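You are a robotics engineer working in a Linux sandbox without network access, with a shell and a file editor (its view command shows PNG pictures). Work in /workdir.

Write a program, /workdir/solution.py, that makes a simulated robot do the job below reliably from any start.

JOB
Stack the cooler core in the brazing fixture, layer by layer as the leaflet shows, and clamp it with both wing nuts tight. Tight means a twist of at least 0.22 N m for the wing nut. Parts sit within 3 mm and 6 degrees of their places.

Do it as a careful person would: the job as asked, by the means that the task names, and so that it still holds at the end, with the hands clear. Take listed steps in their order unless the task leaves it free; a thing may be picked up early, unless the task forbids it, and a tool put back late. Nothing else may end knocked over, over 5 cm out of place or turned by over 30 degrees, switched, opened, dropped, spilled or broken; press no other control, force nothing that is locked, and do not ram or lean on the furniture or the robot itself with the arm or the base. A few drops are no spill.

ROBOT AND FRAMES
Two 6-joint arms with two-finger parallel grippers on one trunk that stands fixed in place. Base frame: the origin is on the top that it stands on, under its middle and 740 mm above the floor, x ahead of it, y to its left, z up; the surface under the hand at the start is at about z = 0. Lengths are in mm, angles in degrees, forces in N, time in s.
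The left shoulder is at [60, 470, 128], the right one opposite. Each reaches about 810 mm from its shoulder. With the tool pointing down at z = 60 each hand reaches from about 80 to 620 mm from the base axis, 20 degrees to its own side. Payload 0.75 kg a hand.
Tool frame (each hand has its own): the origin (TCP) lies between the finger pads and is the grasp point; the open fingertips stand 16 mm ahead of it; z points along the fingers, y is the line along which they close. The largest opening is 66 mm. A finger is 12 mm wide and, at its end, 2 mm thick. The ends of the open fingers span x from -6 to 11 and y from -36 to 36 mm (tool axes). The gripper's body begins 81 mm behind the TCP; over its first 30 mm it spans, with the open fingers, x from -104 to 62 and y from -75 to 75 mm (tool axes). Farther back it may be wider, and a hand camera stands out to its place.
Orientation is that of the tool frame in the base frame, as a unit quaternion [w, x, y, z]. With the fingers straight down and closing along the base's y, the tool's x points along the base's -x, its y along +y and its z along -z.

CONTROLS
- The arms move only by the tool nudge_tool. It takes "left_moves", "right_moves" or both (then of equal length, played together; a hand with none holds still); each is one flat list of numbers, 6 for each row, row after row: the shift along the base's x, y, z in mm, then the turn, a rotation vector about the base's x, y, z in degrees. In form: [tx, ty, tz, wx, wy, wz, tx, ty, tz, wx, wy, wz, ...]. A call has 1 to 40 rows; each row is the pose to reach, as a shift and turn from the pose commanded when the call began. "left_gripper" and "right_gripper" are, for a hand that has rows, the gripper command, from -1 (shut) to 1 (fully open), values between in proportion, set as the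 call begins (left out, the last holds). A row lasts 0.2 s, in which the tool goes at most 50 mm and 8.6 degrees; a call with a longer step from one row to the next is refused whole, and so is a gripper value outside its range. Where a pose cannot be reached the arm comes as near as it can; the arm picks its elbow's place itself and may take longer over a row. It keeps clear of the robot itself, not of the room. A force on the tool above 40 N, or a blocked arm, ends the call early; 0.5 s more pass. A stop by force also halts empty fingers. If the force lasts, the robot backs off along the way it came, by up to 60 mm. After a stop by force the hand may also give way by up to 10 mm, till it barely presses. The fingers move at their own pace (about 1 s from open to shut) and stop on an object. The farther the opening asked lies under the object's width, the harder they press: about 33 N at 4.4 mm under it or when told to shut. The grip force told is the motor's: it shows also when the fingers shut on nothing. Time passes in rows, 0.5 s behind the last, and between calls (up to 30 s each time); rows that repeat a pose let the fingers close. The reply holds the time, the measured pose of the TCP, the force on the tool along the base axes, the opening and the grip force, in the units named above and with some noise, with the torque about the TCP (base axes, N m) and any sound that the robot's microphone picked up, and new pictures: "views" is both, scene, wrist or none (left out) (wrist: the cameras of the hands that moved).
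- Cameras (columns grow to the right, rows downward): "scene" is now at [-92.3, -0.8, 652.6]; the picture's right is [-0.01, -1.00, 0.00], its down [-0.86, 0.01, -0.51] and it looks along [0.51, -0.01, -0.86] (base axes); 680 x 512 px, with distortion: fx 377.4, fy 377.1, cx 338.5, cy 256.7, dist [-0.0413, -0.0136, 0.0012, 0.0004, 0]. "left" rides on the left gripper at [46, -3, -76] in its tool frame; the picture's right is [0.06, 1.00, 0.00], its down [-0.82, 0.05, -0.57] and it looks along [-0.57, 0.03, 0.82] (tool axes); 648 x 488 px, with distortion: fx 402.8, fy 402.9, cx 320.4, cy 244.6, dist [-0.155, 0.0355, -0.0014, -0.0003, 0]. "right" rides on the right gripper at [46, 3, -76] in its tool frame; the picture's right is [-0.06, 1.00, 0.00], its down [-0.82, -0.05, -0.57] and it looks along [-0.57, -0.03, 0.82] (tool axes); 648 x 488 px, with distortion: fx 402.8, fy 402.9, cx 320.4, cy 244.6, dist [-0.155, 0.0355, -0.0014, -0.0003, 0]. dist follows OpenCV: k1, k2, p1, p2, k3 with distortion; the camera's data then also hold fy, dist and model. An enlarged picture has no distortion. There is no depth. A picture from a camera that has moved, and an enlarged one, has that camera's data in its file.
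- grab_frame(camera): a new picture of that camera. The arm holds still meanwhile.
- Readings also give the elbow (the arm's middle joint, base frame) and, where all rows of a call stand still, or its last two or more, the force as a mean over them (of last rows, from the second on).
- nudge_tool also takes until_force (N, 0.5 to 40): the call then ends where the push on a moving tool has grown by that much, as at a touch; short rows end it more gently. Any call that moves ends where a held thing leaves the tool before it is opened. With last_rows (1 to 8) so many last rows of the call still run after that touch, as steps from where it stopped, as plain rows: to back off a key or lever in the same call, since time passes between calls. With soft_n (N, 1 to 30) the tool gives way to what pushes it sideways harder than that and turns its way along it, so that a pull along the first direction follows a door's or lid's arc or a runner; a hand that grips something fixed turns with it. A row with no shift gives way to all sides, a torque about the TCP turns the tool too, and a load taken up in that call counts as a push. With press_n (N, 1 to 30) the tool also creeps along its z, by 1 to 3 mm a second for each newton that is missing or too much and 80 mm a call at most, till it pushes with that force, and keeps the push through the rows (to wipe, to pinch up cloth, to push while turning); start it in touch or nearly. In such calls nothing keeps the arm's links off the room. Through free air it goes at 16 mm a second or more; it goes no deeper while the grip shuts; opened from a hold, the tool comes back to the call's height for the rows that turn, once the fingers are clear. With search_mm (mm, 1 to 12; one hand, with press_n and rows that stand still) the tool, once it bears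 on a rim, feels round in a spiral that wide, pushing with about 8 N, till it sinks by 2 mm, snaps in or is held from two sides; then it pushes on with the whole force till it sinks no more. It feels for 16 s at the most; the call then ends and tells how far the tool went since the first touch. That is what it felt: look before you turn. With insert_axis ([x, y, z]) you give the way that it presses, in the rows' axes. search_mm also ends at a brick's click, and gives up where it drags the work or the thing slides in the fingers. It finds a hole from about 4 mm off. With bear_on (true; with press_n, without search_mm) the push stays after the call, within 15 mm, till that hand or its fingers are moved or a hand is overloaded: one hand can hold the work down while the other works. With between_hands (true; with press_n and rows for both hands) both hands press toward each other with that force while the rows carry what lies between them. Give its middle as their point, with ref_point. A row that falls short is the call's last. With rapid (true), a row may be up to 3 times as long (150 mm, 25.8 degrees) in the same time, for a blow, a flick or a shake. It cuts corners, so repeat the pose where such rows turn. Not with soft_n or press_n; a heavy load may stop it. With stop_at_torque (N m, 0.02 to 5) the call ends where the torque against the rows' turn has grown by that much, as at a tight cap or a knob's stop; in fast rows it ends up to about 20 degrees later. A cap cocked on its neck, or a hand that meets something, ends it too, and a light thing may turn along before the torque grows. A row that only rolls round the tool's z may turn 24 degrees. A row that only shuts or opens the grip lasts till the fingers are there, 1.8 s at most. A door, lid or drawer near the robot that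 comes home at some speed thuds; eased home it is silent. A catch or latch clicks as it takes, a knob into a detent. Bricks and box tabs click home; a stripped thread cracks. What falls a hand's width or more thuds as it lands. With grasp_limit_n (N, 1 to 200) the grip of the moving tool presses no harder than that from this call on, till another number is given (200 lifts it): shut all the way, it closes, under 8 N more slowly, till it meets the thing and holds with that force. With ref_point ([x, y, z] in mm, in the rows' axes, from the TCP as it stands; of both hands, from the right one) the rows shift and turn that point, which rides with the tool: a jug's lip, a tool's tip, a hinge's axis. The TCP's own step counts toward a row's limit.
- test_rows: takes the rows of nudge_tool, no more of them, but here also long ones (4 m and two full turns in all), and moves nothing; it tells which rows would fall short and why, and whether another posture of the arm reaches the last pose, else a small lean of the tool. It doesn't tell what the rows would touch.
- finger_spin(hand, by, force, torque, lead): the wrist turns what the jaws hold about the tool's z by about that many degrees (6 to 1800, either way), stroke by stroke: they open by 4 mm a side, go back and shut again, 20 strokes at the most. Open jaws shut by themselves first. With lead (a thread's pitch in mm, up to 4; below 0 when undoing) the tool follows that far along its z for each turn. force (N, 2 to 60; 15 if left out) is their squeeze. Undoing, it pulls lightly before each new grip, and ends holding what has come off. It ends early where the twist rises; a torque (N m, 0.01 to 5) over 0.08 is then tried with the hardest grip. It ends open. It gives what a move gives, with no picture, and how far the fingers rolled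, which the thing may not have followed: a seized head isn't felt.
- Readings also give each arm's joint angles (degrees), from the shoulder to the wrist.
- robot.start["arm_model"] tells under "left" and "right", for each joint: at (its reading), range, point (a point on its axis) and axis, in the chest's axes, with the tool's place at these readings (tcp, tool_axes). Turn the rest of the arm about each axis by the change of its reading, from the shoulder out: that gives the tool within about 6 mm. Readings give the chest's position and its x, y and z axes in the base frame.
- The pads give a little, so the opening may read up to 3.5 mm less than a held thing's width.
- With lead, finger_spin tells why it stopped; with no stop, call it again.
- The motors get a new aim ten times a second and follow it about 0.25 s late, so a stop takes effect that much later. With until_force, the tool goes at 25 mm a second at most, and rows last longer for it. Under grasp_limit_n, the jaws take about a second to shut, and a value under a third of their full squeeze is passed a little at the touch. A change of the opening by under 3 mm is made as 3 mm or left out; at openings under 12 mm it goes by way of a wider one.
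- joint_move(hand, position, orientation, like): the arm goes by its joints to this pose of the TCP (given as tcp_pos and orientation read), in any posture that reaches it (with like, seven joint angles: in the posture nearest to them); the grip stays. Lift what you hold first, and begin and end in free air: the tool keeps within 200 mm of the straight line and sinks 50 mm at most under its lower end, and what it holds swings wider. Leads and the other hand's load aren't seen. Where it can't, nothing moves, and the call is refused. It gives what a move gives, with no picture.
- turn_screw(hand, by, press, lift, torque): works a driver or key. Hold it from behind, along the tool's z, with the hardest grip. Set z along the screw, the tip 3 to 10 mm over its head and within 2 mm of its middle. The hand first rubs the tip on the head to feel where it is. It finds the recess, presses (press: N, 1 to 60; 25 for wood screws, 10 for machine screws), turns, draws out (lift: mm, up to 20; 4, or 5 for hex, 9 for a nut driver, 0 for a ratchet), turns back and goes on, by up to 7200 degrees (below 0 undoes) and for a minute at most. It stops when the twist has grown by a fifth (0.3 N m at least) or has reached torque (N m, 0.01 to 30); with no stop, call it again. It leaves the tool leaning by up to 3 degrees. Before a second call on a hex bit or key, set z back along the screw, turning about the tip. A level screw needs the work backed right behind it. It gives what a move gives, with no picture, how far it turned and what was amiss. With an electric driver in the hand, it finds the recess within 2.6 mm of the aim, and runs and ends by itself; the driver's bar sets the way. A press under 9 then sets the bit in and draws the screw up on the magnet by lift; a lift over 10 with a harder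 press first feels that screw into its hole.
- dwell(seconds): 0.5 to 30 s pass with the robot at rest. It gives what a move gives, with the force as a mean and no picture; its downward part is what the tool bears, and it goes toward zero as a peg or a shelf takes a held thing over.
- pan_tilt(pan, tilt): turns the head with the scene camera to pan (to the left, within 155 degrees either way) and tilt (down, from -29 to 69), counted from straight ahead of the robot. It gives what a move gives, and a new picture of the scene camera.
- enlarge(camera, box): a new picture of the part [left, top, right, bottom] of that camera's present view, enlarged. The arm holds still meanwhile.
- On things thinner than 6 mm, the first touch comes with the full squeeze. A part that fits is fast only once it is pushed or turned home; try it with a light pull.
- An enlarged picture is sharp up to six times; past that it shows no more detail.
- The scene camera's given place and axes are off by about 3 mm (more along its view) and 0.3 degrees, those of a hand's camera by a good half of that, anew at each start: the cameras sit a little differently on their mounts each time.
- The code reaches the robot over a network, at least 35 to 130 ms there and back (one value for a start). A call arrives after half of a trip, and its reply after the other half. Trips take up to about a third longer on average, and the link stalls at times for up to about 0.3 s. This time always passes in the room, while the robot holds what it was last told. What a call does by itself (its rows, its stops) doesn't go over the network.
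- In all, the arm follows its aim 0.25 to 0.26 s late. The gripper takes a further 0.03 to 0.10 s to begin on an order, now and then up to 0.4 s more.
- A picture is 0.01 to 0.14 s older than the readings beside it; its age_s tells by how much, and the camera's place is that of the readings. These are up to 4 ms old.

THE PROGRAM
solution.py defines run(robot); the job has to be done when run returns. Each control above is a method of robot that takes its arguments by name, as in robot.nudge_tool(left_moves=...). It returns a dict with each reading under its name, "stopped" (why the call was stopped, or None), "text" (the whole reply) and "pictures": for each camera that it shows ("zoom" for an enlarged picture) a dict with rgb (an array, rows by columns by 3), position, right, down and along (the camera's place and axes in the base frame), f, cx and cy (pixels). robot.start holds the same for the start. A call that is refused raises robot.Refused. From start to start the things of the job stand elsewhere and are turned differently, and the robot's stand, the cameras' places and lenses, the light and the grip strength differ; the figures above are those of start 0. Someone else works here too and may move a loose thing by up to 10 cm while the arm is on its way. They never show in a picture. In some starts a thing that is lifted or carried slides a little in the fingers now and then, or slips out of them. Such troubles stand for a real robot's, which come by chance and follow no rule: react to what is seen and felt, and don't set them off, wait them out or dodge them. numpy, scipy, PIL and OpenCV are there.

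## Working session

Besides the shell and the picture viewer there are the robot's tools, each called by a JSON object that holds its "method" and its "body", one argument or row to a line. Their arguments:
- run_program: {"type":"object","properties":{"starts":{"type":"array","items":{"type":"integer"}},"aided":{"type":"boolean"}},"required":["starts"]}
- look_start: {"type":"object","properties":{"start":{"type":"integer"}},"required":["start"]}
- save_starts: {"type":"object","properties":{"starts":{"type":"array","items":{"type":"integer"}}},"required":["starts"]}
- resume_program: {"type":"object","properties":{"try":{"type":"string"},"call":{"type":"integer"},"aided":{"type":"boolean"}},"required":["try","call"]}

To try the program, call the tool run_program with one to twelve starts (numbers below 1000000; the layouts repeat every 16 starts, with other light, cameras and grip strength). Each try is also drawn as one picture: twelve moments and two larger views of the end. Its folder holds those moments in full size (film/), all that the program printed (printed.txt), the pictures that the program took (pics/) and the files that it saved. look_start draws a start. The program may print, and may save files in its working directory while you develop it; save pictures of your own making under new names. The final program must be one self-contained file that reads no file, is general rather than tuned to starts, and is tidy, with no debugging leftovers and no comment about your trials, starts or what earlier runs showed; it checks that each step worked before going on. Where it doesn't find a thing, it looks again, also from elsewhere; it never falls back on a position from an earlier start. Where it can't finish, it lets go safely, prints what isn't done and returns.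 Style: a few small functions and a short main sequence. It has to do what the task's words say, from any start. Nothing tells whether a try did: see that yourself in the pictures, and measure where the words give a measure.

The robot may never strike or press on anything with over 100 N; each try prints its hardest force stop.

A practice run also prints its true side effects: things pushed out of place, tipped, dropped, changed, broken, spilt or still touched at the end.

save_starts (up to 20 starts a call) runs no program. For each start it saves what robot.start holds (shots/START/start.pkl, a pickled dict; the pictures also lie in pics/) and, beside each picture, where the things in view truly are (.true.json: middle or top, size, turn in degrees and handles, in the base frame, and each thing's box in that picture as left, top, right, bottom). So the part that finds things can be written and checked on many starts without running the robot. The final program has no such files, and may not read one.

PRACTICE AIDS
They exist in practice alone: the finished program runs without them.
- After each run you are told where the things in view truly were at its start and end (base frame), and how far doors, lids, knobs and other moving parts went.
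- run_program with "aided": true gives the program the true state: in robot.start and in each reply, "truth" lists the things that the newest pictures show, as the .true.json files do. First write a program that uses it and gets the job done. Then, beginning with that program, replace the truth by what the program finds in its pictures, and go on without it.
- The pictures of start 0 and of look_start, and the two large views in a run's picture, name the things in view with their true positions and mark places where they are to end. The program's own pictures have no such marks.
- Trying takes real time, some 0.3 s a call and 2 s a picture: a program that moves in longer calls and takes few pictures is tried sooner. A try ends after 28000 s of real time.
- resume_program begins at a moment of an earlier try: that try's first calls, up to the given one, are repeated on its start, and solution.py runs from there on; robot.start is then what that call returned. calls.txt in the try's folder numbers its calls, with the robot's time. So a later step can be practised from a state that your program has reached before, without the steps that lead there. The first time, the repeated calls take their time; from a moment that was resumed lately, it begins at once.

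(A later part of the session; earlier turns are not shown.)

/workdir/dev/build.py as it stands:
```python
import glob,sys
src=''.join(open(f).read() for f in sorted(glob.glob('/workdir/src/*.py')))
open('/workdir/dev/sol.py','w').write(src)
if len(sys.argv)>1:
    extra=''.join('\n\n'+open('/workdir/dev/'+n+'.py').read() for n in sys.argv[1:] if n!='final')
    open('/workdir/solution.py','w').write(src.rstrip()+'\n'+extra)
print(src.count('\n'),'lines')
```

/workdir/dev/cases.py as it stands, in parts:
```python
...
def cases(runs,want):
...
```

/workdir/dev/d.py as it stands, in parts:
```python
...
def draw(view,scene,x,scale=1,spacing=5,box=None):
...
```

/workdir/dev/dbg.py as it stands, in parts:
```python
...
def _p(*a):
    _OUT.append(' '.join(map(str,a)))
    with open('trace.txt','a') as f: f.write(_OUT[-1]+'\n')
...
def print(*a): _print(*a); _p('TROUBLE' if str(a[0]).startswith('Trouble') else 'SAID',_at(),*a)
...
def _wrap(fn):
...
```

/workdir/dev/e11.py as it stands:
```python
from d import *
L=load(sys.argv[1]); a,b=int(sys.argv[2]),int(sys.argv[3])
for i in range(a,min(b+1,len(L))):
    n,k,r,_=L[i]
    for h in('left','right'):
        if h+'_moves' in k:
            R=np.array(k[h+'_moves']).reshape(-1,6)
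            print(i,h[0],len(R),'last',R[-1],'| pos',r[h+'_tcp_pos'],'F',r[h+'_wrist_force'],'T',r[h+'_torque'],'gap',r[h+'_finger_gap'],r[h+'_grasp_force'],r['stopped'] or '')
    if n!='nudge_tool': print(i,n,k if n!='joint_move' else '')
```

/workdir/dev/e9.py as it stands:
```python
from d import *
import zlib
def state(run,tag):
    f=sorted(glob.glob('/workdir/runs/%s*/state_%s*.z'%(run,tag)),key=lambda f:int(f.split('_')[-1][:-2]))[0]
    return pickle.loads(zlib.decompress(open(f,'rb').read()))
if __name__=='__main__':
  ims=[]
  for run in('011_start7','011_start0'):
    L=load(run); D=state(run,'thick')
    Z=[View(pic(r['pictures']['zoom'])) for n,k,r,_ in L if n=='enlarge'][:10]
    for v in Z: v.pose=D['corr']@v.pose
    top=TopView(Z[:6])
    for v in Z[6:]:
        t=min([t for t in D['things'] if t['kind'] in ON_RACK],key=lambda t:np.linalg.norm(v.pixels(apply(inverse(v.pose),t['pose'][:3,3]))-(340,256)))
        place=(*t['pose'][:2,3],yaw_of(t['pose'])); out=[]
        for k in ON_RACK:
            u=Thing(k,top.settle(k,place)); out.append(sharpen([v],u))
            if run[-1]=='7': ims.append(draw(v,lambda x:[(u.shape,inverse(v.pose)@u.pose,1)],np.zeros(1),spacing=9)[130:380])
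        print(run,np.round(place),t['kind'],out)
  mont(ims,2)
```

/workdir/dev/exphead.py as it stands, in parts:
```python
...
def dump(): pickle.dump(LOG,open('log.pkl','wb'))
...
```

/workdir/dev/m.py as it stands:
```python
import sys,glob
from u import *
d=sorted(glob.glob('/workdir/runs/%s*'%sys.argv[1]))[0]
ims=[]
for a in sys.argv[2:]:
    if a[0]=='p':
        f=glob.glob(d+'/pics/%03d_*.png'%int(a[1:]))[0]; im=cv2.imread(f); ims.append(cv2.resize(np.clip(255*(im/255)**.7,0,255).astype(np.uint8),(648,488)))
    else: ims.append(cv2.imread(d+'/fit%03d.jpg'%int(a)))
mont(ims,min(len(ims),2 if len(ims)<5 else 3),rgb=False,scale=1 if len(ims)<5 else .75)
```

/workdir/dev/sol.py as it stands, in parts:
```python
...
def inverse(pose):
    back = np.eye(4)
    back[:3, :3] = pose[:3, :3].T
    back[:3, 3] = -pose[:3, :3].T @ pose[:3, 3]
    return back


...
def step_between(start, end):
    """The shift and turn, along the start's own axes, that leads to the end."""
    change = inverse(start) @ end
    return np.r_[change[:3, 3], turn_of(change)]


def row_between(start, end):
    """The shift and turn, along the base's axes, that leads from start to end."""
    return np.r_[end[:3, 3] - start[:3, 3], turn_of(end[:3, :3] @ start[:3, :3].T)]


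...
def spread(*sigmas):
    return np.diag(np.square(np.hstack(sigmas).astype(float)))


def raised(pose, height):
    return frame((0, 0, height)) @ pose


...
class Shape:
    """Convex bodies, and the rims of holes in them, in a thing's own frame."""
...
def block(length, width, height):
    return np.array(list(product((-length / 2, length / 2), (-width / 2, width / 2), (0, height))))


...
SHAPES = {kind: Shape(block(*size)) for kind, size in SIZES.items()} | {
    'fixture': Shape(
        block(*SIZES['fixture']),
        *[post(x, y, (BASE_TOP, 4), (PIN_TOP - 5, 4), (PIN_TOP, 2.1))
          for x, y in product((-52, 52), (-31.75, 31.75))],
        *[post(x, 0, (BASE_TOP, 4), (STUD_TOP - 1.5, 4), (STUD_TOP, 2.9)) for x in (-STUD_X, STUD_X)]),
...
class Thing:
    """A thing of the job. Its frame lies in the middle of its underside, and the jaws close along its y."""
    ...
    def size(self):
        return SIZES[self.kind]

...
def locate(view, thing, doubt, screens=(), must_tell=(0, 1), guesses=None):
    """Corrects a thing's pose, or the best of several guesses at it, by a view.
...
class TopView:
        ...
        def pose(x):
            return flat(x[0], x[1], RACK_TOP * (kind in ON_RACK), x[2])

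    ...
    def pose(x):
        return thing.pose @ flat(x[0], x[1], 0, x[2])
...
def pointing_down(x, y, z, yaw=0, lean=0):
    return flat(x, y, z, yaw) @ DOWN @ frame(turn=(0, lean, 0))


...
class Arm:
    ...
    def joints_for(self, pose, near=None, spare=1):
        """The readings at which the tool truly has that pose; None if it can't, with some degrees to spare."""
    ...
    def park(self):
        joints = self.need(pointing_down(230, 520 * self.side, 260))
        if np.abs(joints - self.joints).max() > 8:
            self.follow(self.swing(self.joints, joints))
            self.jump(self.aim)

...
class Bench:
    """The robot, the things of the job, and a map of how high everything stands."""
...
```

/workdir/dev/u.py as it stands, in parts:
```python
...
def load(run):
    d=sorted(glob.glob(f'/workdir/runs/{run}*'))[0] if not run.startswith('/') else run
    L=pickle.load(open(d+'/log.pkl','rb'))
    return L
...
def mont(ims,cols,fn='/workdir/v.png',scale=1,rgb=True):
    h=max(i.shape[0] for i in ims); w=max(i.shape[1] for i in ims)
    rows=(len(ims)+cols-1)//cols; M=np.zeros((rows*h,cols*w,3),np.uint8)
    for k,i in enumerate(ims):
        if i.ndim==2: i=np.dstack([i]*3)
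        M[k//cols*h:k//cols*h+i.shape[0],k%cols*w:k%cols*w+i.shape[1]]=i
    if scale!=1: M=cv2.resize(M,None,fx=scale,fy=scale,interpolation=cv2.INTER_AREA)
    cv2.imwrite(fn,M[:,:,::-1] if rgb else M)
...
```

View /workdir/runs/030_start48/film.png

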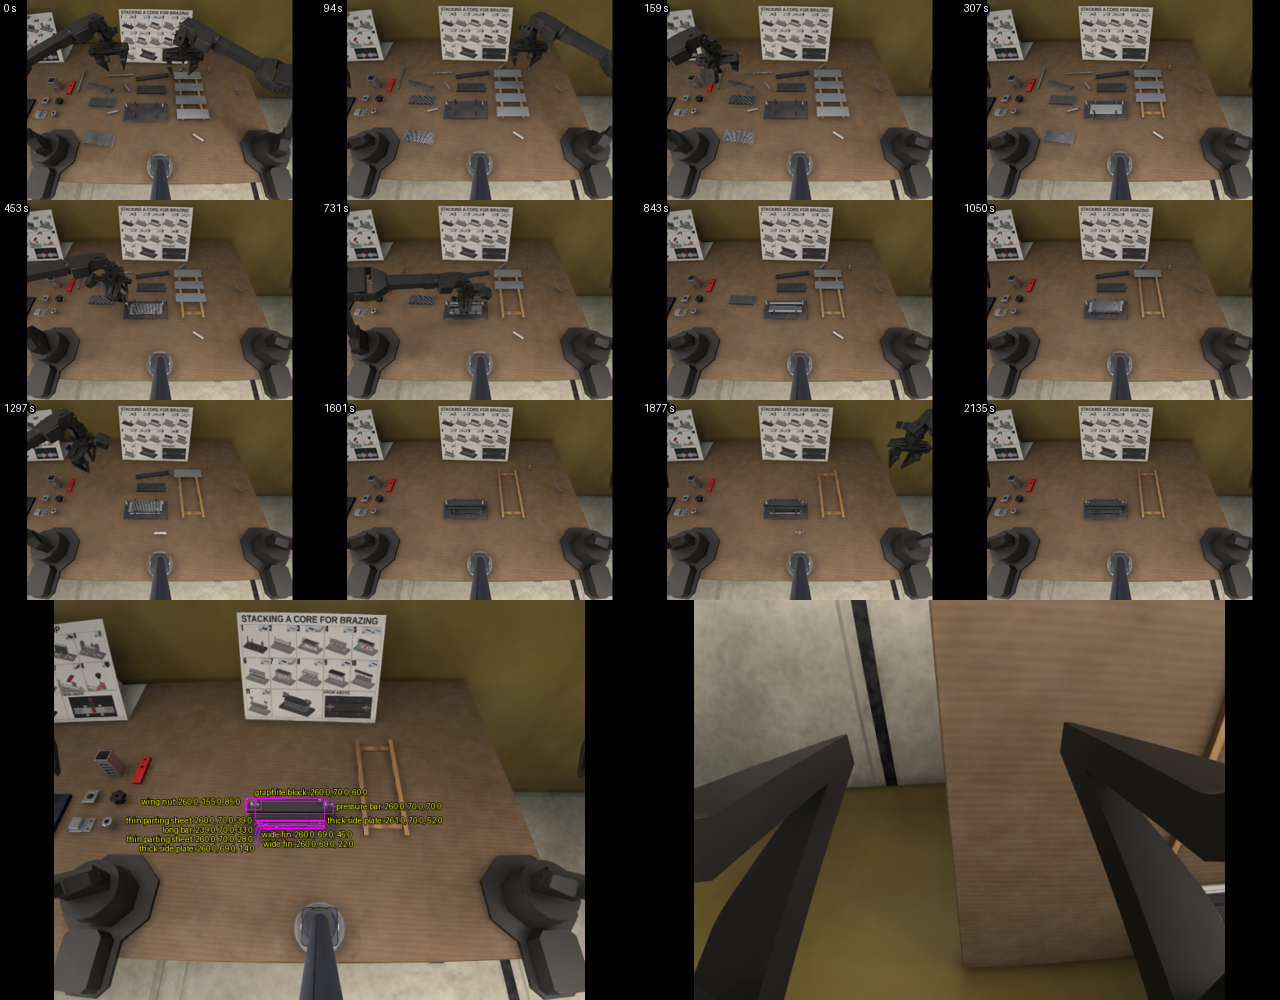

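```bash
cd /workdir/runs; awk '/== wide fin @470/,/== thick plate @661/' 030_start48/trace.txt | cut -c1-170; awk '/== long bar @247/,/TROUBLE/' 030_start53/trace.txt | cut -c1-170
```

```text
== wide fin @470 t990
 take left wide fin [321.1 307.7   0. ] yaw 87 hold [0.  0.  1.5] lean 0 cost 0.0  to [261.   73.8  43.9] @470 t990
  fit 87 @473 take_bearings q 0.00/0 s 0.00 x [0. 0. 0. 0. 0. 0.]
  lower z32 [ 1.  -0.5  1.9 -0.  -0.2  0. ] @474
  fin 88 @475 look_at/hand wide fin True [ 0.4 -1.9  0.   0.   0.   0.5]
  top 10.0
  lower z2 [ 1.  -0.4  0.5  0.  -0.1  0.3] @477
  trim z2 [ 0.2 -0.1 -0.   0.2  0.1  0. ] @478
 took gap 53.4 force 11.3 @479 t1007
  trim z100 [-0.2 -0.1  1.   0.1  0.  -0. ] @487
  fin 89 @488 check_aim/head wide fin True [-0.4  0.4  0.   0.   0.  -0.5]
  trim z100 [-0.2  0.2  1.   0.1  0.  -0. ] @488
  lower z44 [ 0.1  0.4 -0.2  0.2  0.   0.1] @489
  lower z43 [ 0.3  2.4 -0.6  0.4  0.1  0.2] @490
  fin 90 @499 stack_part/head wide fin True [ 0.   0.4  0.   0.   0.  -0.5]
== short bar @499 t1050
 take right short bar [ 571.7 -142.3    0. ] yaw 46 hold [0.  0.  3.7] lean 25 cost 17.5  to [140.   0.   0.] @499 t1050
  fit 91 @502 take_bearings q 0.96/320 s 0.93 x [-0.3 -0.1 -0.   0.1 -0.   0. ]
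  lower z34 [-0.1 -0.1 -4.4 -0.3  0.4  0. ] @504
  fit 92 @505 look_at/hand short bar q 1.00/56 s 0.99 x [-0.3  0.9  0.  -0.  -0.  -0.1]
  top 10.0
  lower z4 [-0.5 -0.7 -0.6 -0.1  0.1  0.1] @508
  trim z4 [-0.5 -0.7 -0.6 -0.1  0.1  0.1] @508
 took gap 9.0 force 24.3 @509 t1073
  lower z33 [ 1.1 -0.9  0.4 -0.2 -0.1 -0.2] @516
  lower z3 [ 0.8 -0.   0.4 -0.1 -0.2 -0.1] @517
 take left short bar [140.8   0.1   0. ] yaw 180 hold [0.  0.  1.5] lean 0 cost 0.0  to [260.9 142.4  43.8] @521 t1106
  fit 93 @528 take_bearings q 0.96/51 s 0.94 x [ 0.4 -0.4 -0.3  0.   0.   0. ]
  lower z32 [-0.3  0.1  0.5  0.   0.1  0.2] @529
  fit 94 @530 look_at/hand short bar q 0.97/88 s 0.91 x [ 0.4 -0.6 -0.1  0.   0.   0.5]
  top 9.9
  lower z1 [-0.8  0.   0.1 -0.1 -0.1 -0.2] @532
  trim z1 [-0.8  0.   0.  -0.1 -0.1 -0.2] @532
 took gap 53.0 force 24.0 @533 t1135
  fit 95 @538 check_grip/hand short bar q 0.95/82 s 0.00 x [ 0.5 -0.   0.8  0.  -2.1  0. ]
  trim z99 [ 0.  -0.4  0.5 -0.6 -0.1  0.1] @542
  fit 96 @543 check_grip/hand short bar q 0.95/82 s 0.00 x [-0.1 -0.   0.5  0.  -0.5  0. ]
  fit 97 @543 check_aim/hand fixture q 0.91/258 s 0.91 x [ 0.3  0.2 -0.4 -0.  -0.  -0.1]
  trim z98 [-0.4  0.3 -0.4 -0.7  0.   0. ] @545
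  lower z54 [-0.4 -0.  -0.3  0.2  0.   0.1] @546
  trim z54 [-0.4 -0.  -0.3  0.2  0.   0.1] @546
  lower z52 [-0.7 -0.7  0.2  0.   0.2  0.1] @547
TROUBLE @549 t1167 Trouble: the left hand met something 8 mm too early.
  lower z30 [ 0.2 -0.2 -0.8  0.1 -0.   0. ] @554
  @557 nudge_tool stopped: None left hand out of reach, approached as far as the arm can: row 1 (row 1: the arm would meet the robot's body; short by 5.0 mm and 1.0 degre
  lower z-0 [-0.3 -1.3  2.9 -0.3  0.1 -0.2] @557
survey @572 t1207 missing []
  fit 98 @573 check_fixture/head fixture q 0.96/555 s 0.95 x [ 0.   0.2 -0.  -0.  -0.  -0. ]
== short bar @573 t1207
 take left short bar [140.5  -1.2   0. ] yaw 180 hold [0.  0.  1.5] lean 0 cost 0.0  to [261.1 142.4  43.8] @573 t1207
  fit 99 @577 take_bearings q 0.90/49 s 0.87 x [ 0.3 -0.4 -0.2  0.   0.   0. ]
  lower z31 [-0.1 -3.3  4.2 -0.3 -0.4  0.3] @578
  fit 100 @579 look_at/hand short bar q 0.98/86 s 0.94 x [ 0.3 -0.3 -0.2  0.   0.  -0.2]
  top 9.8
  lower z1 [-1.4  1.6 -0.6  0.6 -0.1 -0.1] @582
  trim z1 [-0.8 -0.6  1.8  0.4 -1.   0.3] @585
 took gap 53.0 force 23.6 @586 t1236
  fit 101 @591 check_grip/hand short bar q 0.94/84 s 0.23 x [ 0.   0.  -0.9  0.1 -1.3 -0.1]
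  trim z103 [-0.3 -0.   0.3 -0.3  0.1 -0.1] @593
  fit 102 @594 check_grip/hand short bar q 0.97/85 s 0.37 x [-0.6  0.1  1.6  0.   0.  -0. ]
  fit 103 @594 check_aim/hand fixture q 0.91/265 s 0.88 x [ 0.5  0.1 -0.1 -0.   0.  -0.1]
  trim z101 [-0.2 -0.1 -0.2 -0.3  0.2  0.3] @596
  lower z57 [ 1.3 -1.1  1.2 -0.1 -0.2  0. ] @597
  trim z57 [0.2 0.5 1.4 0.3 0.1 0. ] @598
  lower z55 [ 0.6 -1.7  1.4 -0.2 -0.2 -0.1] @599
TROUBLE @601 t1267 Trouble: the left hand met something 7 mm too early.
  lower z33 [ 0.1 -1.3 -0.1 -0.3 -0.   0.1] @606
  lower z3 [-0.1 -1.7  1.1 -0.4 -0.   0.2] @607
survey @622 t1304 missing []
  fit 104 @623 check_fixture/head fixture q 0.94/551 s 0.92 x [ 0.  -0.1 -0.  -0.  -0.   0. ]
== short bar @623 t1304
 take left short bar [141.   -3.5   0. ] yaw 180 hold [0.  0.  1.5] lean 0 cost 0.0  to [261.1 142.4  43.7] @623 t1304
  fit 105 @627 take_bearings q 0.82/50 s 0.51 x [ 0.1 -0.9 -0.4  0.1  0.   0. ]
  lower z32 [-0.6 -0.7 -0.6 -0.1  0.  -0.2] @628
  fit 106 @629 look_at/hand short bar q 0.96/89 s 0.90 x [ 1.4  0.8 -0.2  0.   0.  -0. ]
  top 9.8
  lower z1 [ 0.5 -0.6 -1.2 -0.2 -0.2 -0.1] @631
  trim z1 [ 0.5 -0.6 -1.2 -0.2 -0.2 -0.1] @631
 took gap 53.0 force 23.6 @632 t1326
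  fit 107 @637 check_grip/hand short bar q 0.99/81 s 0.01 x [ 1.8  0.  -1.5  0.1  3.1 -0.1]
  trim z100 [ 0.  -0.   1.1 -0.1 -0.4  0.3] @639
  fit 108 @640 check_grip/hand short bar q 0.98/83 s 0.00 x [ 0.1  0.  -0.5  0.   1.2  0. ]
  fit 109 @640 check_aim/hand fixture q 0.90/243 s 0.79 x [ 0.2  0.1 -0.2 -0.   0.  -0.1]
  trim z101 [-0.  -0.8 -0.2  0.   0.2 -0.1] @644
  lower z56 [ 0.8  0.   1.8 -0.1 -0.2 -0.1] @645
  trim z56 [-0.2  0.3  1.8 -0.   0.1 -0.1] @646
  lower z54 [ 0.3 -1.3  0.9 -0.4 -0.2 -0.1] @647
  lower z43 [-0.8 -0.8  1.1 -0.2 -0.  -0. ] @649
  trim z43 [-0.2 -0.7  1.1  0.  -0.4  0. ] @652
  fit 110 @661 stack_part/head short bar q 1.00/84 s 0.99 x [ 0.3  0.1  0.  -0.  -0.3 -0.5]
== thick plate @661 t1379
== long bar @247 t542
 take left long bar [449.4 227.5   0. ] yaw 75 hold [0.  0.  4.5] lean 0 cost 0.0  to [276.4 -31.5  32.4] @247 t542
  fit 53 @250 take_bearings q 0.93/117 s 0.90 x [ 0.3  0.1  0.1 -0.   0.1  0. ]
  lower z34 [-0.4 -1.  -0.9  0.   0.   0.1] @251
  fit 54 @252 look_at/hand long bar q 1.00/104 s 0.92 x [ 0.  -0.2 -0.1  0.  -0.  -0.1]
  top 9.9
  lower z4 [ 1.2 -0.2  1.7  0.1 -0.2  0.2] @254
  trim z6 [ 0.3  0.4  0.2  0.2  0.  -0.1] @255
 took gap 8.8 force 33.0 @256 t559
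  fit 55 @260 check_grip/hand long bar q 1.00/105 s 0.93 x [ 1.7  0.  -0.1  0.   1.   0.3]
  trim z105 [-0.7  0.7 -2.8  0.2  0.5  0. ] @265
  fit 56 @266 check_grip/hand long bar q 0.99/105 s 0.92 x [ 0.8  0.4 -0.8 -0.  -0.2 -0.3]
  fit 57 @267 check_aim/head long bar q 0.99/118 s 0.99 x [-2.7 -0.2  1.1 -0.1 -0.6 -0. ]
  trim z105 [-0.2 -0.   0.3  0.  -0.5 -0. ] @271
  lower z36 [-0.2 -1.   1.9 -0.1  0.  -0. ] @272
  trim z36 [-0.5  0.1  0.8  0.1  0.  -0. ] @274
  fit 58 @283 stack_part/head long bar q 0.33/189 s 0.31 x [-0.1  5.8  1.  -0.3 -0.   0. ]
TROUBLE @283 t610 Trouble: the long bar does not lie in its place.
```

```bash
cd /workdir/dev; python3 e11.py 030_start48 540 558; python3 e11.py 030_start48 640 660; grep -l test_rows *.py
```

```text
540 l 5 last [-0.03 -0.39 -0.58 -0.29  0.11 -0.13] | pos [266.1, 139.9, 114.8] F [0.5, -1.0, 1.1] T [-0.04, -0.07, -0.01] gap 53.0 23.7 
541 l 5 last [-0.37  0.26  0.41  0.07 -0.02  0.15] | pos [265.8, 140.2, 114.8] F [0.8, -1.3, -1.0] T [-0.14, -0.09, -0.01] gap 53.0 23.7 
542 l 5 last [-0.26  0.24 -0.01  0.03  0.03  0.01] | pos [265.7, 140.3, 114.8] F [1.2, -2.2, -0.3] T [-0.12, -0.1, -0.04] gap 53.0 23.4 
543 grab_frame {'camera': 'left'}
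544 l 5 last [ 0.51 -0.23 -1.84  0.15  0.18 -0.2 ] | pos [264.8, 140.7, 112.6] F [-0.8, 1.6, -2.1] T [0.01, -0.07, 0.0] gap 53.0 23.9 
545 l 5 last [ 0.01 -0.03 -0.06  0.13 -0.12  0.01] | pos [265.8, 140.5, 113.0] F [0.3, 0.3, -0.5] T [-0.09, 0.03, 0.01] gap 53.0 23.9 
546 l 13 last [  0.26  -1.63 -43.56   0.61   0.1   -0.41] | pos [265.4, 139.6, 68.7] F [0.0, 0.2, -2.3] T [-0.21, -0.04, -0.03] gap 53.0 23.8 
547 l 6 last [ 0.01  1.55 -2.06  0.    0.02 -0.03] | pos [265.1, 140.6, 67.2] F [1.7, -2.9, 0.2] T [0.13, 0.01, 0.0] gap 53.0 23.7 
548 l 10 last [ -0.01  -0.64 -11.01  -0.03   0.04  -0.11] | pos [265.7, 139.9, 64.6] F [-1.0, 0.5, 12.9] T [0.22, -0.14, 0.18] gap 53.0 23.9 
549 l 9 last [-0.  0. -0. -0. -0.  0.] | pos [265.7, 139.7, 64.4] F [-3.0, 2.7, 11.2] T [-0.09, -0.4, 0.1] gap 53.0 24.0 
550 l 10 last [-0.08  0.58 62.24 -0.63 -0.7   0.96] | pos [265.5, 141.1, 118.6] F [0.7, -0.6, -0.2] T [0.16, 0.19, -0.01] gap 53.0 23.6 
551 l 6 last [-0.73  1.03 21.49  0.21 -0.    0.23] | pos [265.4, 141.0, 140.1] F [-0.4, 1.0, -1.8] T [-0.14, -0.05, -0.01] gap 53.0 23.7 
552 l 20 last [ -86.13 -139.06   -4.01    5.7     1.98  -89.5 ] | pos [180.3, 2.9, 138.7] F [-2.7, 9.3, -2.6] T [-0.2, 0.01, 0.0] gap 53.0 23.9 
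553 l 5 last [-0.66  0.4   7.9  -0.98 -0.15 -0.38] | pos [179.1, 2.8, 138.5] F [0.8, -1.0, -1.3] T [0.06, 0.07, -0.01] gap 53.0 23.6 
554 l 11 last [-39.8   -3.59 -94.46  -0.43   0.21  -1.01] | pos [139.5, 1.3, 44.3] F [0.4, -3.3, 0.5] T [0.19, 0.06, 0.06] gap 53.0 23.8 
555 l 10 last [ -0.27  -0.96 -30.03  -0.01   0.1   -0.26] | pos [138.8, 0.6, 18.0] F [-0.9, 1.3, 3.1] T [0.2, 0.0, 0.02] gap 53.0 24.0 
556 l 5 last [-0.  0. -0. -0. -0. -0.] | pos [138.7, 0.4, 18.0] F [-0.2, 2.8, 3.1] T [0.0, -0.04, -0.01] gap 53.0 23.3 
557 l 5 last [-0.  0. -0. -0. -0. -0.] | pos [138.7, 0.3, 17.9] F [-0.3, -4.8, 10.1] T [0.34, 0.07, 0.08] gap 53.0 24.0 
558 l 5 last [-0.28 -1.08  2.86 -0.33  0.07 -0.23] | pos [138.6, 0.3, 17.9] F [0.7, 1.5, 6.9] T [-0.13, 0.03, -0.01] gap 53.0 24.0 
640 grab_frame {'camera': 'left'}
641 l 5 last [ 0.26  0.07  0.54 -0.05  0.01 -0.3 ] | pos [265.2, 144.2, 116.5] F [1.8, -2.8, 0.7] T [0.13, 0.13, 0.0] gap 53.0 23.9 
642 l 5 last [ 0.09 -0.23  0.29 -0.03 -0.11 -0.06] | pos [265.3, 144.2, 116.7] F [0.1, -0.9, -0.7] T [-0.04, 0.04, 0.07] gap 53.0 24.0 
643 l 5 last [ 0.25  0.2  -0.8  -0.38  0.88 -0.05] | pos [266.0, 145.1, 117.5] F [-0.3, 0.1, -1.2] T [0.12, 0.06, 0.01] gap 53.0 23.9 
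644 l 5 last [-0.53  0.1  -0.8  -0.64 -0.18 -0.08] | pos [265.2, 143.9, 115.1] F [0.3, -2.2, -2.0] T [0.04, 0.06, 0.0] gap 53.0 24.3 
645 l 13 last [ -0.15  -1.21 -44.38  -0.11   0.06  -0.45] | pos [265.2, 144.3, 72.7] F [-0.3, 0.8, -0.6] T [0.01, 0.04, 0.0] gap 53.0 23.7 
646 l 5 last [ 0.05 -0.02 -0.09  0.03  0.12 -0.04] | pos [264.3, 144.6, 72.6] F [0.5, 0.0, -0.1] T [0.11, 0.07, 0.02] gap 53.0 23.9 
647 l 7 last [-0.05  1.57 -1.97 -0.03 -0.1   0.02] | pos [264.6, 144.6, 69.7] F [-0.4, 0.1, -1.9] T [-0.17, -0.13, 0.0] gap 53.0 23.9 
648 l 11 last [ -0.06  -0.7  -11.01  -0.04   0.05  -0.11] | pos [264.9, 144.4, 60.8] F [1.1, -2.2, 0.5] T [0.01, 0.02, 0.0] gap 53.0 24.1 
649 l 6 last [-0.  0. -0. -0. -0.  0.] | pos [263.4, 144.7, 58.9] F [0.4, -2.7, -0.4] T [0.01, 0.08, 0.03] gap 53.0 24.2 
650 l 5 last [-0.03 -0.05  0.13  0.11 -0.18  0.01] | pos [263.6, 144.7, 58.9] F [-0.5, -1.9, -1.2] T [0.06, 0.08, 0.04] gap 53.0 24.2 
651 l 5 last [ 0.02 -0.08 -0.19  0.03 -0.06  0.  ] | pos [263.7, 144.7, 58.9] F [-1.6, 0.5, -2.8] T [-0.16, -0.13, 0.0] gap 53.0 23.7 
652 l 5 last [ 0.01 -0.05 -0.1   0.02 -0.06  0.  ] | pos [263.9, 144.6, 59.0] F [-0.1, -0.1, -1.3] T [-0.04, 0.05, 0.06] gap 53.0 24.0 
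653 l 5 last [-0.31 -0.62  1.35 -0.16 -0.13  0.04] | pos [264.3, 144.3, 59.1] F [0.1, 0.0, -1.3] T [-0.2, -0.13, 0.02] gap 53.0 23.6 
654 l 2 last [0. 0. 0. 0. 0. 0.] | pos [264.5, 144.1, 59.2] F [2.3, -3.4, -1.1] T [0.12, 0.13, 0.03] gap 64.0 0.0 
655 l 11 last [ 0.67  1.58 57.99  0.15 -0.37  0.55] | pos [266.6, 144.6, 118.1] F [2.6, -3.8, 1.0] T [0.13, 0.17, 0.04] gap 64.0 0.1 
656 l 6 last [ 0.75  0.66 21.28  0.02 -0.18  0.24] | pos [266.3, 145.8, 138.6] F [1.1, -1.3, -0.1] T [0.13, 0.14, 0.05] gap 64.0 0.1 
657 l 20 last [-37.79 379.75 112.98   3.47   3.69  90.47] | pos [233.1, 523.4, 258.4] F [6.1, 1.5, 2.3] T [0.08, -0.17, -0.02] gap 64.0 0.0 
658 l 6 last [-2.68  3.51  2.65  0.09 -0.47  1.5 ] | pos [226.7, 527.2, 259.7] F [1.4, 0.9, -0.2] T [-0.03, 0.13, -0.01] gap 64.0 0.1 
659 joint_move 
660 grab_frame {'camera': 'scene'}
```

```bash
cd /workdir/dev; python3 m.py 030_start48 96 97 102 103 108 109; python3 - <<'EOF'
from d import *
L=load('030_start48')
for i in (545,548,596,600,644,649): print(i,L[i][2]['left_tcp_pos'],L[i][2]['left_orientation'],L[i][2]['left_joint angles'])
EOF
```

```text
545 [265.8, 140.5, 113.0] [-0.014, 0.718, 0.694, 0.043] [60.3, 10.9, 0.0, 98.5, -4.7, 73.5, -30.2]
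548 [265.7, 139.9, 64.6] [-0.014, 0.719, 0.694, 0.046] [60.5, 14.6, 0.0, 103.2, -5.2, 65.2, -29.3]
596 [266.0, 139.6, 116.0] [-0.018, 0.715, 0.698, 0.044] [60.3, 11.1, 0.0, 97.6, -4.5, 74.6, -29.8]
600 [267.3, 137.4, 67.3] [-0.008, 0.721, 0.692, 0.045] [60.4, 14.4, 0.0, 102.9, -5.3, 65.0, -29.6]
644 [265.2, 143.9, 115.1] [0.02, 0.72, 0.694, 0.002] [58.2, 7.0, 0.0, 103.2, -0.7, 67.5, -33.7]
649 [263.4, 144.7, 58.9] [0.023, 0.723, 0.69, -0.001] [58.2, 11.2, 0.0, 109.3, -0.5, 57.0, -34.2]
```

View /workdir/v.png

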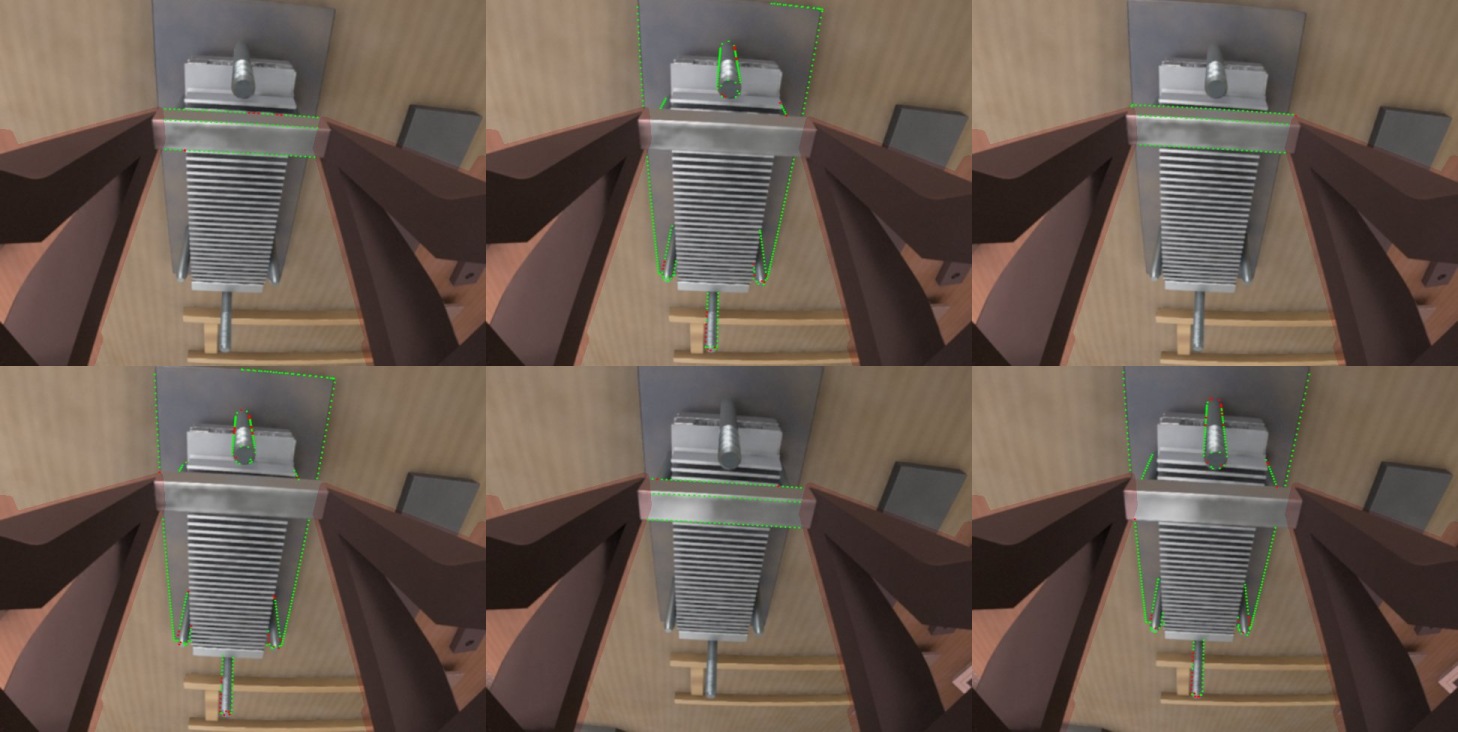

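```bash
cd /workdir/dev; cat > e27.py <<'EOF'
from cases import *
runs=['030_start48','030_start53','028_start32','028_start33','028_start34','028_start35','028_start36','028_start37']
R=[]; ims=[]; last=None
for run,n,who,kind,v,base,q in cases(runs,lambda w,k:w=='check_grip' and k=='short bar'):
    if last==(run,n-1): continue
    last=(run,n); out=[]
    for mode in (0,1,2):
        if mode==1: v.open[:]=1
        sol.SHAPES['short bar']=Shape(block(9.6,53.6 if mode<2 else 53,9.6)+(0,0,.2))
        t=Thing(kind,base)
        for _ in range(2): locate(v,t,spread(3,1,2,.7,3,.7),must_tell=[0])
        out.append(step_between(base,t.pose)[[0,2,4]])
        if mode==2 and len(ims)<12: ims.append(draw(v,lambda x:[(t.shape,inverse(v.pose)@t.pose,1)],np.zeros(1),box=(150,100,520,260)))
    print(run,n,*out); R.append(out)
R=np.array(R); print(R.mean(0),R.std(0)); mont(ims,3)
EOF
python3 e27.py
```

```text
030_start48 32 [ 0.71 -0.03 -1.58] [ 0.93 -0.61 -1.24] [ 0.59  0.26 -1.7 ]
030_start48 42 [-0.65  0.87  1.3 ] [-0.35 -0.48  1.57] [-0.53  0.34  1.41]
030_start48 83 [-1.52 -2.15 -1.45] [-1.39 -2.48 -1.37] [-1.72 -1.62 -1.58]
030_start48 95 [ 0.04 -2.07  3.84] [-0.38 -0.38 -2.  ] [-0.74  0.49 -2.19]
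030_start48 101 [-0.39 -3.08 -2.66] [-0.32 -3.23 -2.66] [-0.67 -2.4  -2.73]
030_start48 107 [ 0.62  1.3  -2.45] [ 0.86  0.74 -2.3 ] [ 0.48  1.49 -2.24]
030_start53 33 [ 0.67 -0.52 -1.21] [ 0.92 -1.07 -1.15] [ 0.56 -0.25 -1.26]
030_start53 43 [-0.62  1.06  0.97] [-0.26  0.15  1.24] [-0.58  0.97  0.81]
030_start53 79 [-0.22  0.45 -1.33] [-0.1   0.18 -1.28] [-0.44  0.98 -1.45]
028_start32 36 [ 0.69 -1.94  5.08] [-0.08  0.31  1.33] [-0.46  1.3   1.07]
028_start32 48 [ 0.   -2.89  1.97] [-0.38 -1.05  1.61] [-0.58 -0.    1.56]
028_start32 88 [ 0.5  -1.15  1.14] [ 0.26 -0.6   0.95] [-0.12  0.34  0.67]
028_start32 91 [ 0.47 -1.05  1.1 ] [ 0.26 -0.57  0.92] [-0.12  0.34  0.68]
028_start32 110 [ 0.74 -0.5   2.2 ] [0.3  0.59 1.84] [-0.07  1.43  1.66]
028_start33 32 [-0.47  0.09 -1.11] [-0.69  0.6  -1.25] [-1.03  1.43 -1.45]
028_start33 46 [-1.37  1.32  0.47] [-1.07  0.77  0.66] [-1.46  1.48  0.44]
028_start33 49 [-1.35  1.33  0.31] [-1.05  0.78  0.46] [-1.46  1.52  0.18]
028_start34 32 [ 1.02 -1.8  -0.64] [ 0.84 -1.38 -0.78] [ 0.47 -0.53 -0.95]
028_start35 31 [-0.76 -0.19 -0.85] [-0.98  0.36 -1.03] [-1.37  1.36 -1.27]
028_start35 45 [0.07 0.21 1.48] [0.04 0.34 1.45] [-0.16  1.26  1.27]
028_start36 31 [-1.05  0.71 -1.11] [-0.26 -1.43 -0.66] [-0.61 -0.44 -0.9 ]
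028_start36 37 [-0.84  0.03 -1.31] [-0.03 -2.   -0.9 ] [-0.4  -1.06 -1.11]
028_start36 42 [ 0.19 -1.73  3.6 ] [ 0.13 -1.57  3.48] [-0.07 -0.5  -1.17]
028_start36 47 [-0.17 -1.82  3.77] [-0.01 -1.67 -0.8 ] [-0.3  -0.95 -0.91]
028_start37 34 [ 0.54 -0.54 -1.25] [ 0.61 -0.67 -1.25] [ 0.29  0.08 -1.36]
028_start37 37 [ 1.13 -2.69  4.46] [ 0.56 -0.54 -1.21] [ 0.24  0.22 -1.37]
028_start37 52 [ 0.39 -1.72  1.43] [-0.21 -0.13  0.89] [-0.58  0.81  0.69]
[[-0.06 -0.69  0.6 ]
 [-0.07 -0.56 -0.13]
 [-0.4   0.31 -0.49]] [[0.75 1.34 2.14]
 [0.62 1.03 1.49]
 [0.62 1.02 1.29]]
```

View /workdir/v.png

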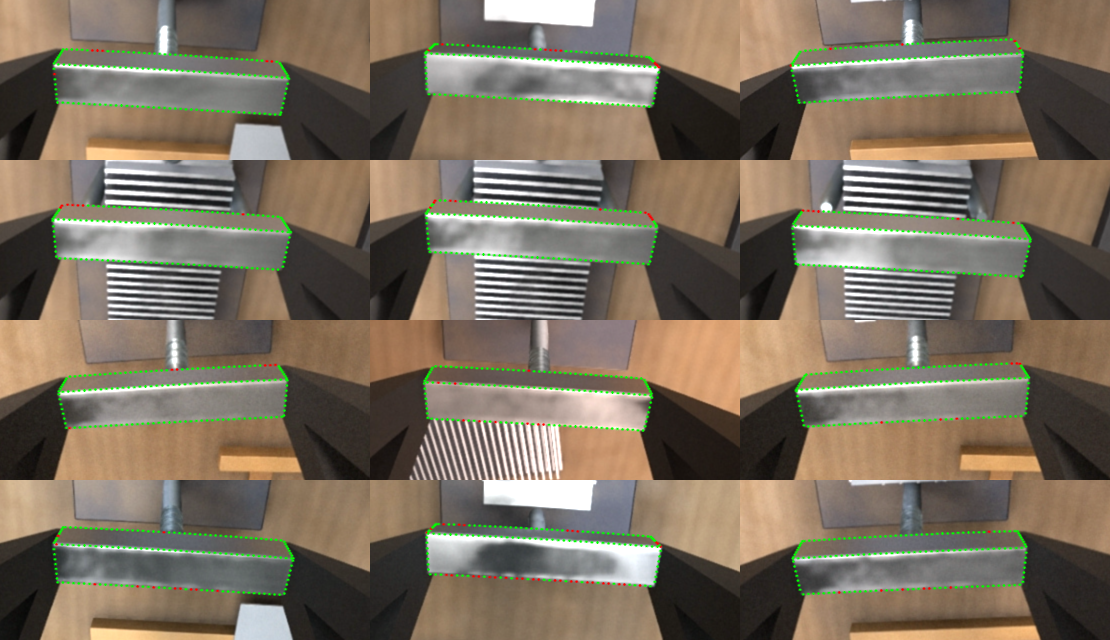

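```bash
cd /workdir/dev; cat > e28.py <<'EOF'
from cases import *
runs=['030_start48','030_start53','028_start32','028_start33','028_start35','028_start36','028_start37']
last=None
for run,n,who,kind,v,base,q in cases(runs,lambda w,k:w=='check_grip' and k!='short bar'):
    if last==(run,n-1): continue
    last=(run,n); out=[]
    for mode in (0,1):
        if mode==1: v.open[:]=1
        t=Thing(kind,base)
        for _ in range(2): ok=locate(v,t,spread(3,1,2,.7,3,.7),must_tell=[int(t.size[0]>100)])
        out.append(step_between(base,t.pose).round(1) if ok is not None else None)
    print(run,n,kind,*out)
EOF
python3 e28.py
cat > x11.py <<'EOF'
def _exp(robot):
    b=Bench(robot)
    for a in b.arms: a.park()
    a=b.arms[1]; res=[]
    def test(a,pose):
        j=a.joints_for(pose)
        if j is None: return None
        hi=a.joints_for(raised(pose,130))
        if hi is None: return None
        start=a.chain.pose(a.aim); path=[a.aim+(hi-a.aim)*s for s in (.25,.5,.75,1)]+[j]
        rows=np.array([row_between(start,a.chain.pose(p)) for p in path])
        for before, turn in zip(rows[:, 3:], rows[1:, 3:]):
            if np.linalg.norm(turn - before) > 180: turn -= 360 * turn / np.linalg.norm(turn)
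        r=robot.r.test_rows(**{a.hand+'_moves':rows.ravel().tolist()})
        return r
    r=test(a,pointing_down(79,-344,17,19)); _p(r.keys(),r['text'])
    r=test(a,pointing_down(200,-344,17,19)); _p(r.keys(),r['text'])
    rnd=np.random.default_rng(0)
    for i in range(900):
        if i%3: ang=rnd.uniform(-20,130); d=rnd.uniform(100,210); x,y=60+d*np.cos(np.radians(ang)),-470+d*np.sin(np.radians(ang))
        else: ang=rnd.uniform(-100,60); d=rnd.uniform(70,190); x,y=d*np.cos(np.radians(ang)),d*np.sin(np.radians(ang))
        P=pointing_down(x,y,rnd.choice([17,17,50]),rnd.uniform(-180,180),rnd.choice([0,0,-25,-12,12,25]))
        r=test(a,P)
        if r is not None: res.append((P,r['text']))
    _pk.dump(res,open('guard.pkl','wb'))
run=_wrap(_exp)
EOF
python3 build.py dbg x11
```

```text
030_start48 26 thick plate [-0.5 -0.1  0.4 -0.1 -0.3  0. ] [-0.5 -0.1  0.3 -0.1 -0.4  0. ]
030_start48 48 thin sheet [-1.  -0.1 -1.6  0.1  0.2 -0.2] [-1.  -0.1 -1.6  0.1  0.2 -0.2]
030_start48 58 long bar [ 3.1  0.1 -1.3 -0.  -0.8  0. ] [ 3.2  0.1 -1.3 -0.  -0.9  0. ]
030_start48 69 long bar [ 1.3  0.6 -0.6 -0.1  0.4 -0.6] [ 2.6  0.  -1.9 -0.   0.1 -0.1]
030_start48 72 long bar [ 1.7  0.1  0.7 -0.   1.6 -0.1] [ 1.2  0.1  0.9 -0.   1.5 -0.1]
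030_start48 77 thin sheet [-0.2 -0.1 -1.2  0.  -0.1 -0.2] [-0.2 -0.1 -1.2  0.  -0.1 -0.2]
030_start48 113 thick plate [-0.3 -0.1 -0.6 -0.  -0.4 -0. ] [-0.3 -0.1 -0.5 -0.  -0.4 -0. ]
030_start48 119 graphite block [ 0.2 -0.1  0.3  0.  -0.7 -0.1] [ 0.3 -0.1  0.2  0.  -0.7 -0.1]
030_start48 127 pressure bar [-1.5  0.   0.7 -0.  -0.1 -0.2] [-1.8 -0.1  0.   0.  -0.6 -0.1]
030_start48 136 wing nut [-0.1  0.6  1.3  0.5 -0.3 -0.8] [ 0.1  0.5  0.7  0.4  0.1 -0.8]
030_start48 148 wing nut [ 0.7 -0.3  3.  -0.7  0.5  0.4] [ 0.7 -0.2  2.9 -0.6  0.5  0.4]
030_start53 27 thick plate [ 0.7 -0.1 -0.9 -0.1 -0.2  0.1] [ 0.7 -0.1 -0.9 -0.1 -0.2  0.1]
030_start53 49 thin sheet [-0.2 -0.  -0.1  0.  -0.1  0.1] [-0.2 -0.  -0.1  0.  -0.1  0.1]
030_start53 55 long bar [ 3.1  0.1  0.  -0.   3.9  0.2] [ 2.3  0.  -2.1 -0.   1.8  0.3]
030_start53 67 long bar [ 3.5  0.2  1.  -0.   2.5 -0.2] [ 4.1  0.1 -4.1 -0.  -1.2 -0.1]
030_start53 73 thin sheet [ 0.3 -0.  -1.4  0.1 -0.  -0.2] [ 0.3 -0.  -1.4  0.1 -0.  -0.2]
028_start32 26 thick plate [ 1.1 -0.2 -3.5 -0.3 -0.4 -0. ] [ 1.1 -0.2 -3.4 -0.3 -0.4 -0. ]
028_start32 42 wide fin [-0.8  0.   0.   0.   0.   0. ] [-0.8  0.   0.   0.   0.   0. ]
028_start32 54 thin sheet [ 0.2 -0.1 -0.9  0.  -0.3 -0. ] [ 0.1 -0.1 -0.9  0.  -0.3 -0. ]
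028_start32 62 long bar [-2.7  0.1  1.5  0.  -0.1 -0. ] [-3.3  0.1 -1.6  0.  -2.8  0. ]
028_start32 65 long bar [-2.8  0.1  1.4  0.  -0.1 -0.1] [-3.   0.1 -1.9  0.  -3.   0. ]
028_start32 70 narrow fin [-2.9 -0.   0.   0.   0.   0. ] [-2.9 -0.   0.   0.   0.   0. ]
028_start32 76 long bar [-0.7  0.1 -0.   0.  -0.2 -0.1] [-0.7  0.1 -0.2  0.  -0.3 -0.1]
028_start32 82 thin sheet [ 0.9 -0.1 -1.8 -0.   0.1 -0. ] [ 0.8 -0.1 -1.8 -0.   0.1 -0. ]
028_start32 96 wide fin [-1.1  0.   0.   0.   0.   0. ] [-1.1  0.   0.   0.   0.   0. ]
028_start32 116 thick plate [ 1.5 -0.2 -4.6 -0.3 -0.3 -0.2] [ 1.5 -0.2 -4.6 -0.3 -0.3 -0.2]
028_start32 122 graphite block [-1.1 -0.2  0.3 -0.1 -0.7  0.1] [-1.1  0.1  0.3 -0.3 -0.7 -0.2]
028_start33 26 thick plate [-2.  -0.2 -0.3  0.  -0.4  0.2] [-2.  -0.2 -0.3  0.  -0.4  0.2]
028_start33 38 wide fin [-1.1  0.   0.   0.   0.   0. ] [-1.1  0.   0.   0.   0.   0. ]
028_start33 41 wide fin [-1.1 -0.   0.   0.   0.   0. ] [-1.1 -0.   0.   0.   0.   0. ]
028_start33 54 thin sheet [-0.3 -0.1 -0.4 -0.1  0.2 -0.3] [-0.4 -0.1 -0.4 -0.1  0.2 -0.3]
028_start33 60 long bar [ 3.9 -0.3 -1.2  0.   1.   0.1] [ 4.4 -0.3 -1.3 -0.   1.1  0.1]
028_start33 68 narrow fin [-4.2 -0.3 -0.   0.   0.   0. ] [-4.2 -0.3 -0.   0.   0.   0. ]
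028_start33 74 long bar [-0.5  0.1 -0.9 -0.   0.4 -0.1] [ 2.9  0.  -2.5 -0.   1.2 -0.2]
028_start33 77 long bar [-0.6  0.1 -1.7 -0.  -0.2 -0.1] [-0.6 -0.  -0.4 -0.   0.8  0.1]
028_start35 25 thick plate [-0.7 -0.1 -1.2 -0.  -0.  -0.2] [-0.8 -0.1 -1.2 -0.  -0.  -0.2]
028_start35 37 wide fin [0.4 0.  0.  0.  0.  0. ] [0.4 0.  0.  0.  0.  0. ]
028_start35 51 thin sheet [-0.8 -0.  -1.1  0.1 -0.  -0.1] [-0.8 -0.  -1.1  0.1 -0.  -0.1]
028_start35 57 long bar [-2.   0.3  0.8 -0.  -0.1 -0.2] [-0.8 -0.1 -0.1  0.   0.   0.2]
028_start35 63 narrow fin [-1.9  0.  -0.   0.   0.  -0.5] [-1.9  0.  -0.   0.   0.  -0.5]
028_start35 66 narrow fin [-2.3  0.   0.  -0.   0.  -0.5] [-2.3  0.   0.  -0.   0.  -0.5]
028_start35 68 narrow fin [-0.3  0.   0.   0.   0.  -0.5] [-0.3  0.   0.   0.   0.  -0.5]
028_start35 72 narrow fin [-7.1  0.1  0.  -0.  -0.  -0.5] [-7.1  0.1  0.  -0.  -0.  -0.5]
028_start35 75 narrow fin [-8.4  0.1  0.   0.   0.  -0.5] [-8.1  0.1 -0.   0.   0.  -0.5]
028_start35 77 narrow fin [-6.1  0.1  0.  -0.  -0.  -0.5] [-6.1  0.1  0.  -0.  -0.  -0.5]
028_start35 82 narrow fin [-3.2 -0.   0.   0.   0.   0.5] [-3.2 -0.   0.   0.   0.   0.5]
028_start35 85 narrow fin [-6.8  0.   0.   0.   0.   0. ] [-6.1 -0.   0.   0.   0.   0. ]
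028_start35 87 narrow fin [-4.9 -0.   0.  -0.   0.   0.5] [-4.9 -0.   0.  -0.   0.   0.5]
028_start35 92 narrow fin [-2.9 -0.   0.  -0.  -0.   0.5] [-2.9 -0.   0.  -0.  -0.   0.5]
028_start35 95 narrow fin [-7.8 -0.1  0.   0.  -0.   0.5] [-7.4 -0.1  0.   0.  -0.   0.5]
028_start35 97 narrow fin [-3.9 -0.   0.  -0.   0.   0.5] [-3.9 -0.   0.  -0.   0.   0.5]
028_start36 25 thick plate [-1.2 -0.1 -0.8  0.  -0.2  0.2] [-1.2 -0.1 -0.8  0.  -0.3  0.2]
028_start37 26 thick plate [ 1.9 -0.2 -0.6 -0.  -0.3 -0. ] [ 1.8 -0.2 -0.6  0.  -0.2 -0. ]
028_start37 29 thick plate [ 1.4 -0.1 -0.5 -0.  -0.4  0. ] [ 1.4 -0.1 -0.5 -0.  -0.4  0. ]
028_start37 42 wide fin [ 0.  -0.4  0.   0.   0.   0. ] [ 0.  -0.4  0.   0.   0.   0. ]
028_start37 45 wide fin [ 0.  -0.4  0.   0.   0.   0. ] [ 0.  -0.4  0.   0.   0.   0. ]
028_start37 47 wide fin [ 0.  -0.4  0.   0.   0.   0. ] [ 0.  -0.4  0.   0.   0.   0. ]
028_start37 58 thin sheet [ 0.8 -0.1 -0.8 -0.   0.1 -0.1] [ 0.7 -0.1 -0.8 -0.   0.1 -0.1]
028_start37 66 long bar [ 2.5  0.1 -0.1  0.  -0.2  0.1] [ 2.8 -0.3  0.8  0.   0.7  0.5]
028_start37 72 narrow fin [-3.9 -0.6  0.  -0.  -0.   0.5] [-3.9 -0.6  0.  -0.  -0.   0.5]
028_start37 75 narrow fin [-4.2 -0.3  0.   0.   0.   0. ] [-4.2 -0.3  0.   0.   0.   0. ]
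028_start37 77 narrow fin [-4.2 -0.6  0.   0.  -0.   0.5] [-4.5 -0.3  0.   0.   0.   0. ]
028_start37 82 narrow fin [-1.3 -0.7 -0.   0.   0.   1. ] [-1.3 -0.7 -0.   0.   0.   1. ]
028_start37 85 narrow fin [-0.6 -0.7  0.  -0.  -0.   1. ] [-0.6 -0.7  0.  -0.  -0.   1. ]
028_start37 87 narrow fin [ 1.9 -0.3  0.   0.   0.   0.5] [ 1.9 -0.3  0.   0.   0.   0.5]
028_start37 92 narrow fin [-4.9 -0.6 -0.   0.   0.   0. ] [-4.9 -0.6 -0.   0.   0.   0. ]
028_start37 98 long bar [ 2.  -0.2  0.2  0.   0.3  0.1] [ 1.5 -0.2  0.5  0.   0.2  0.1]
1741 lines
```

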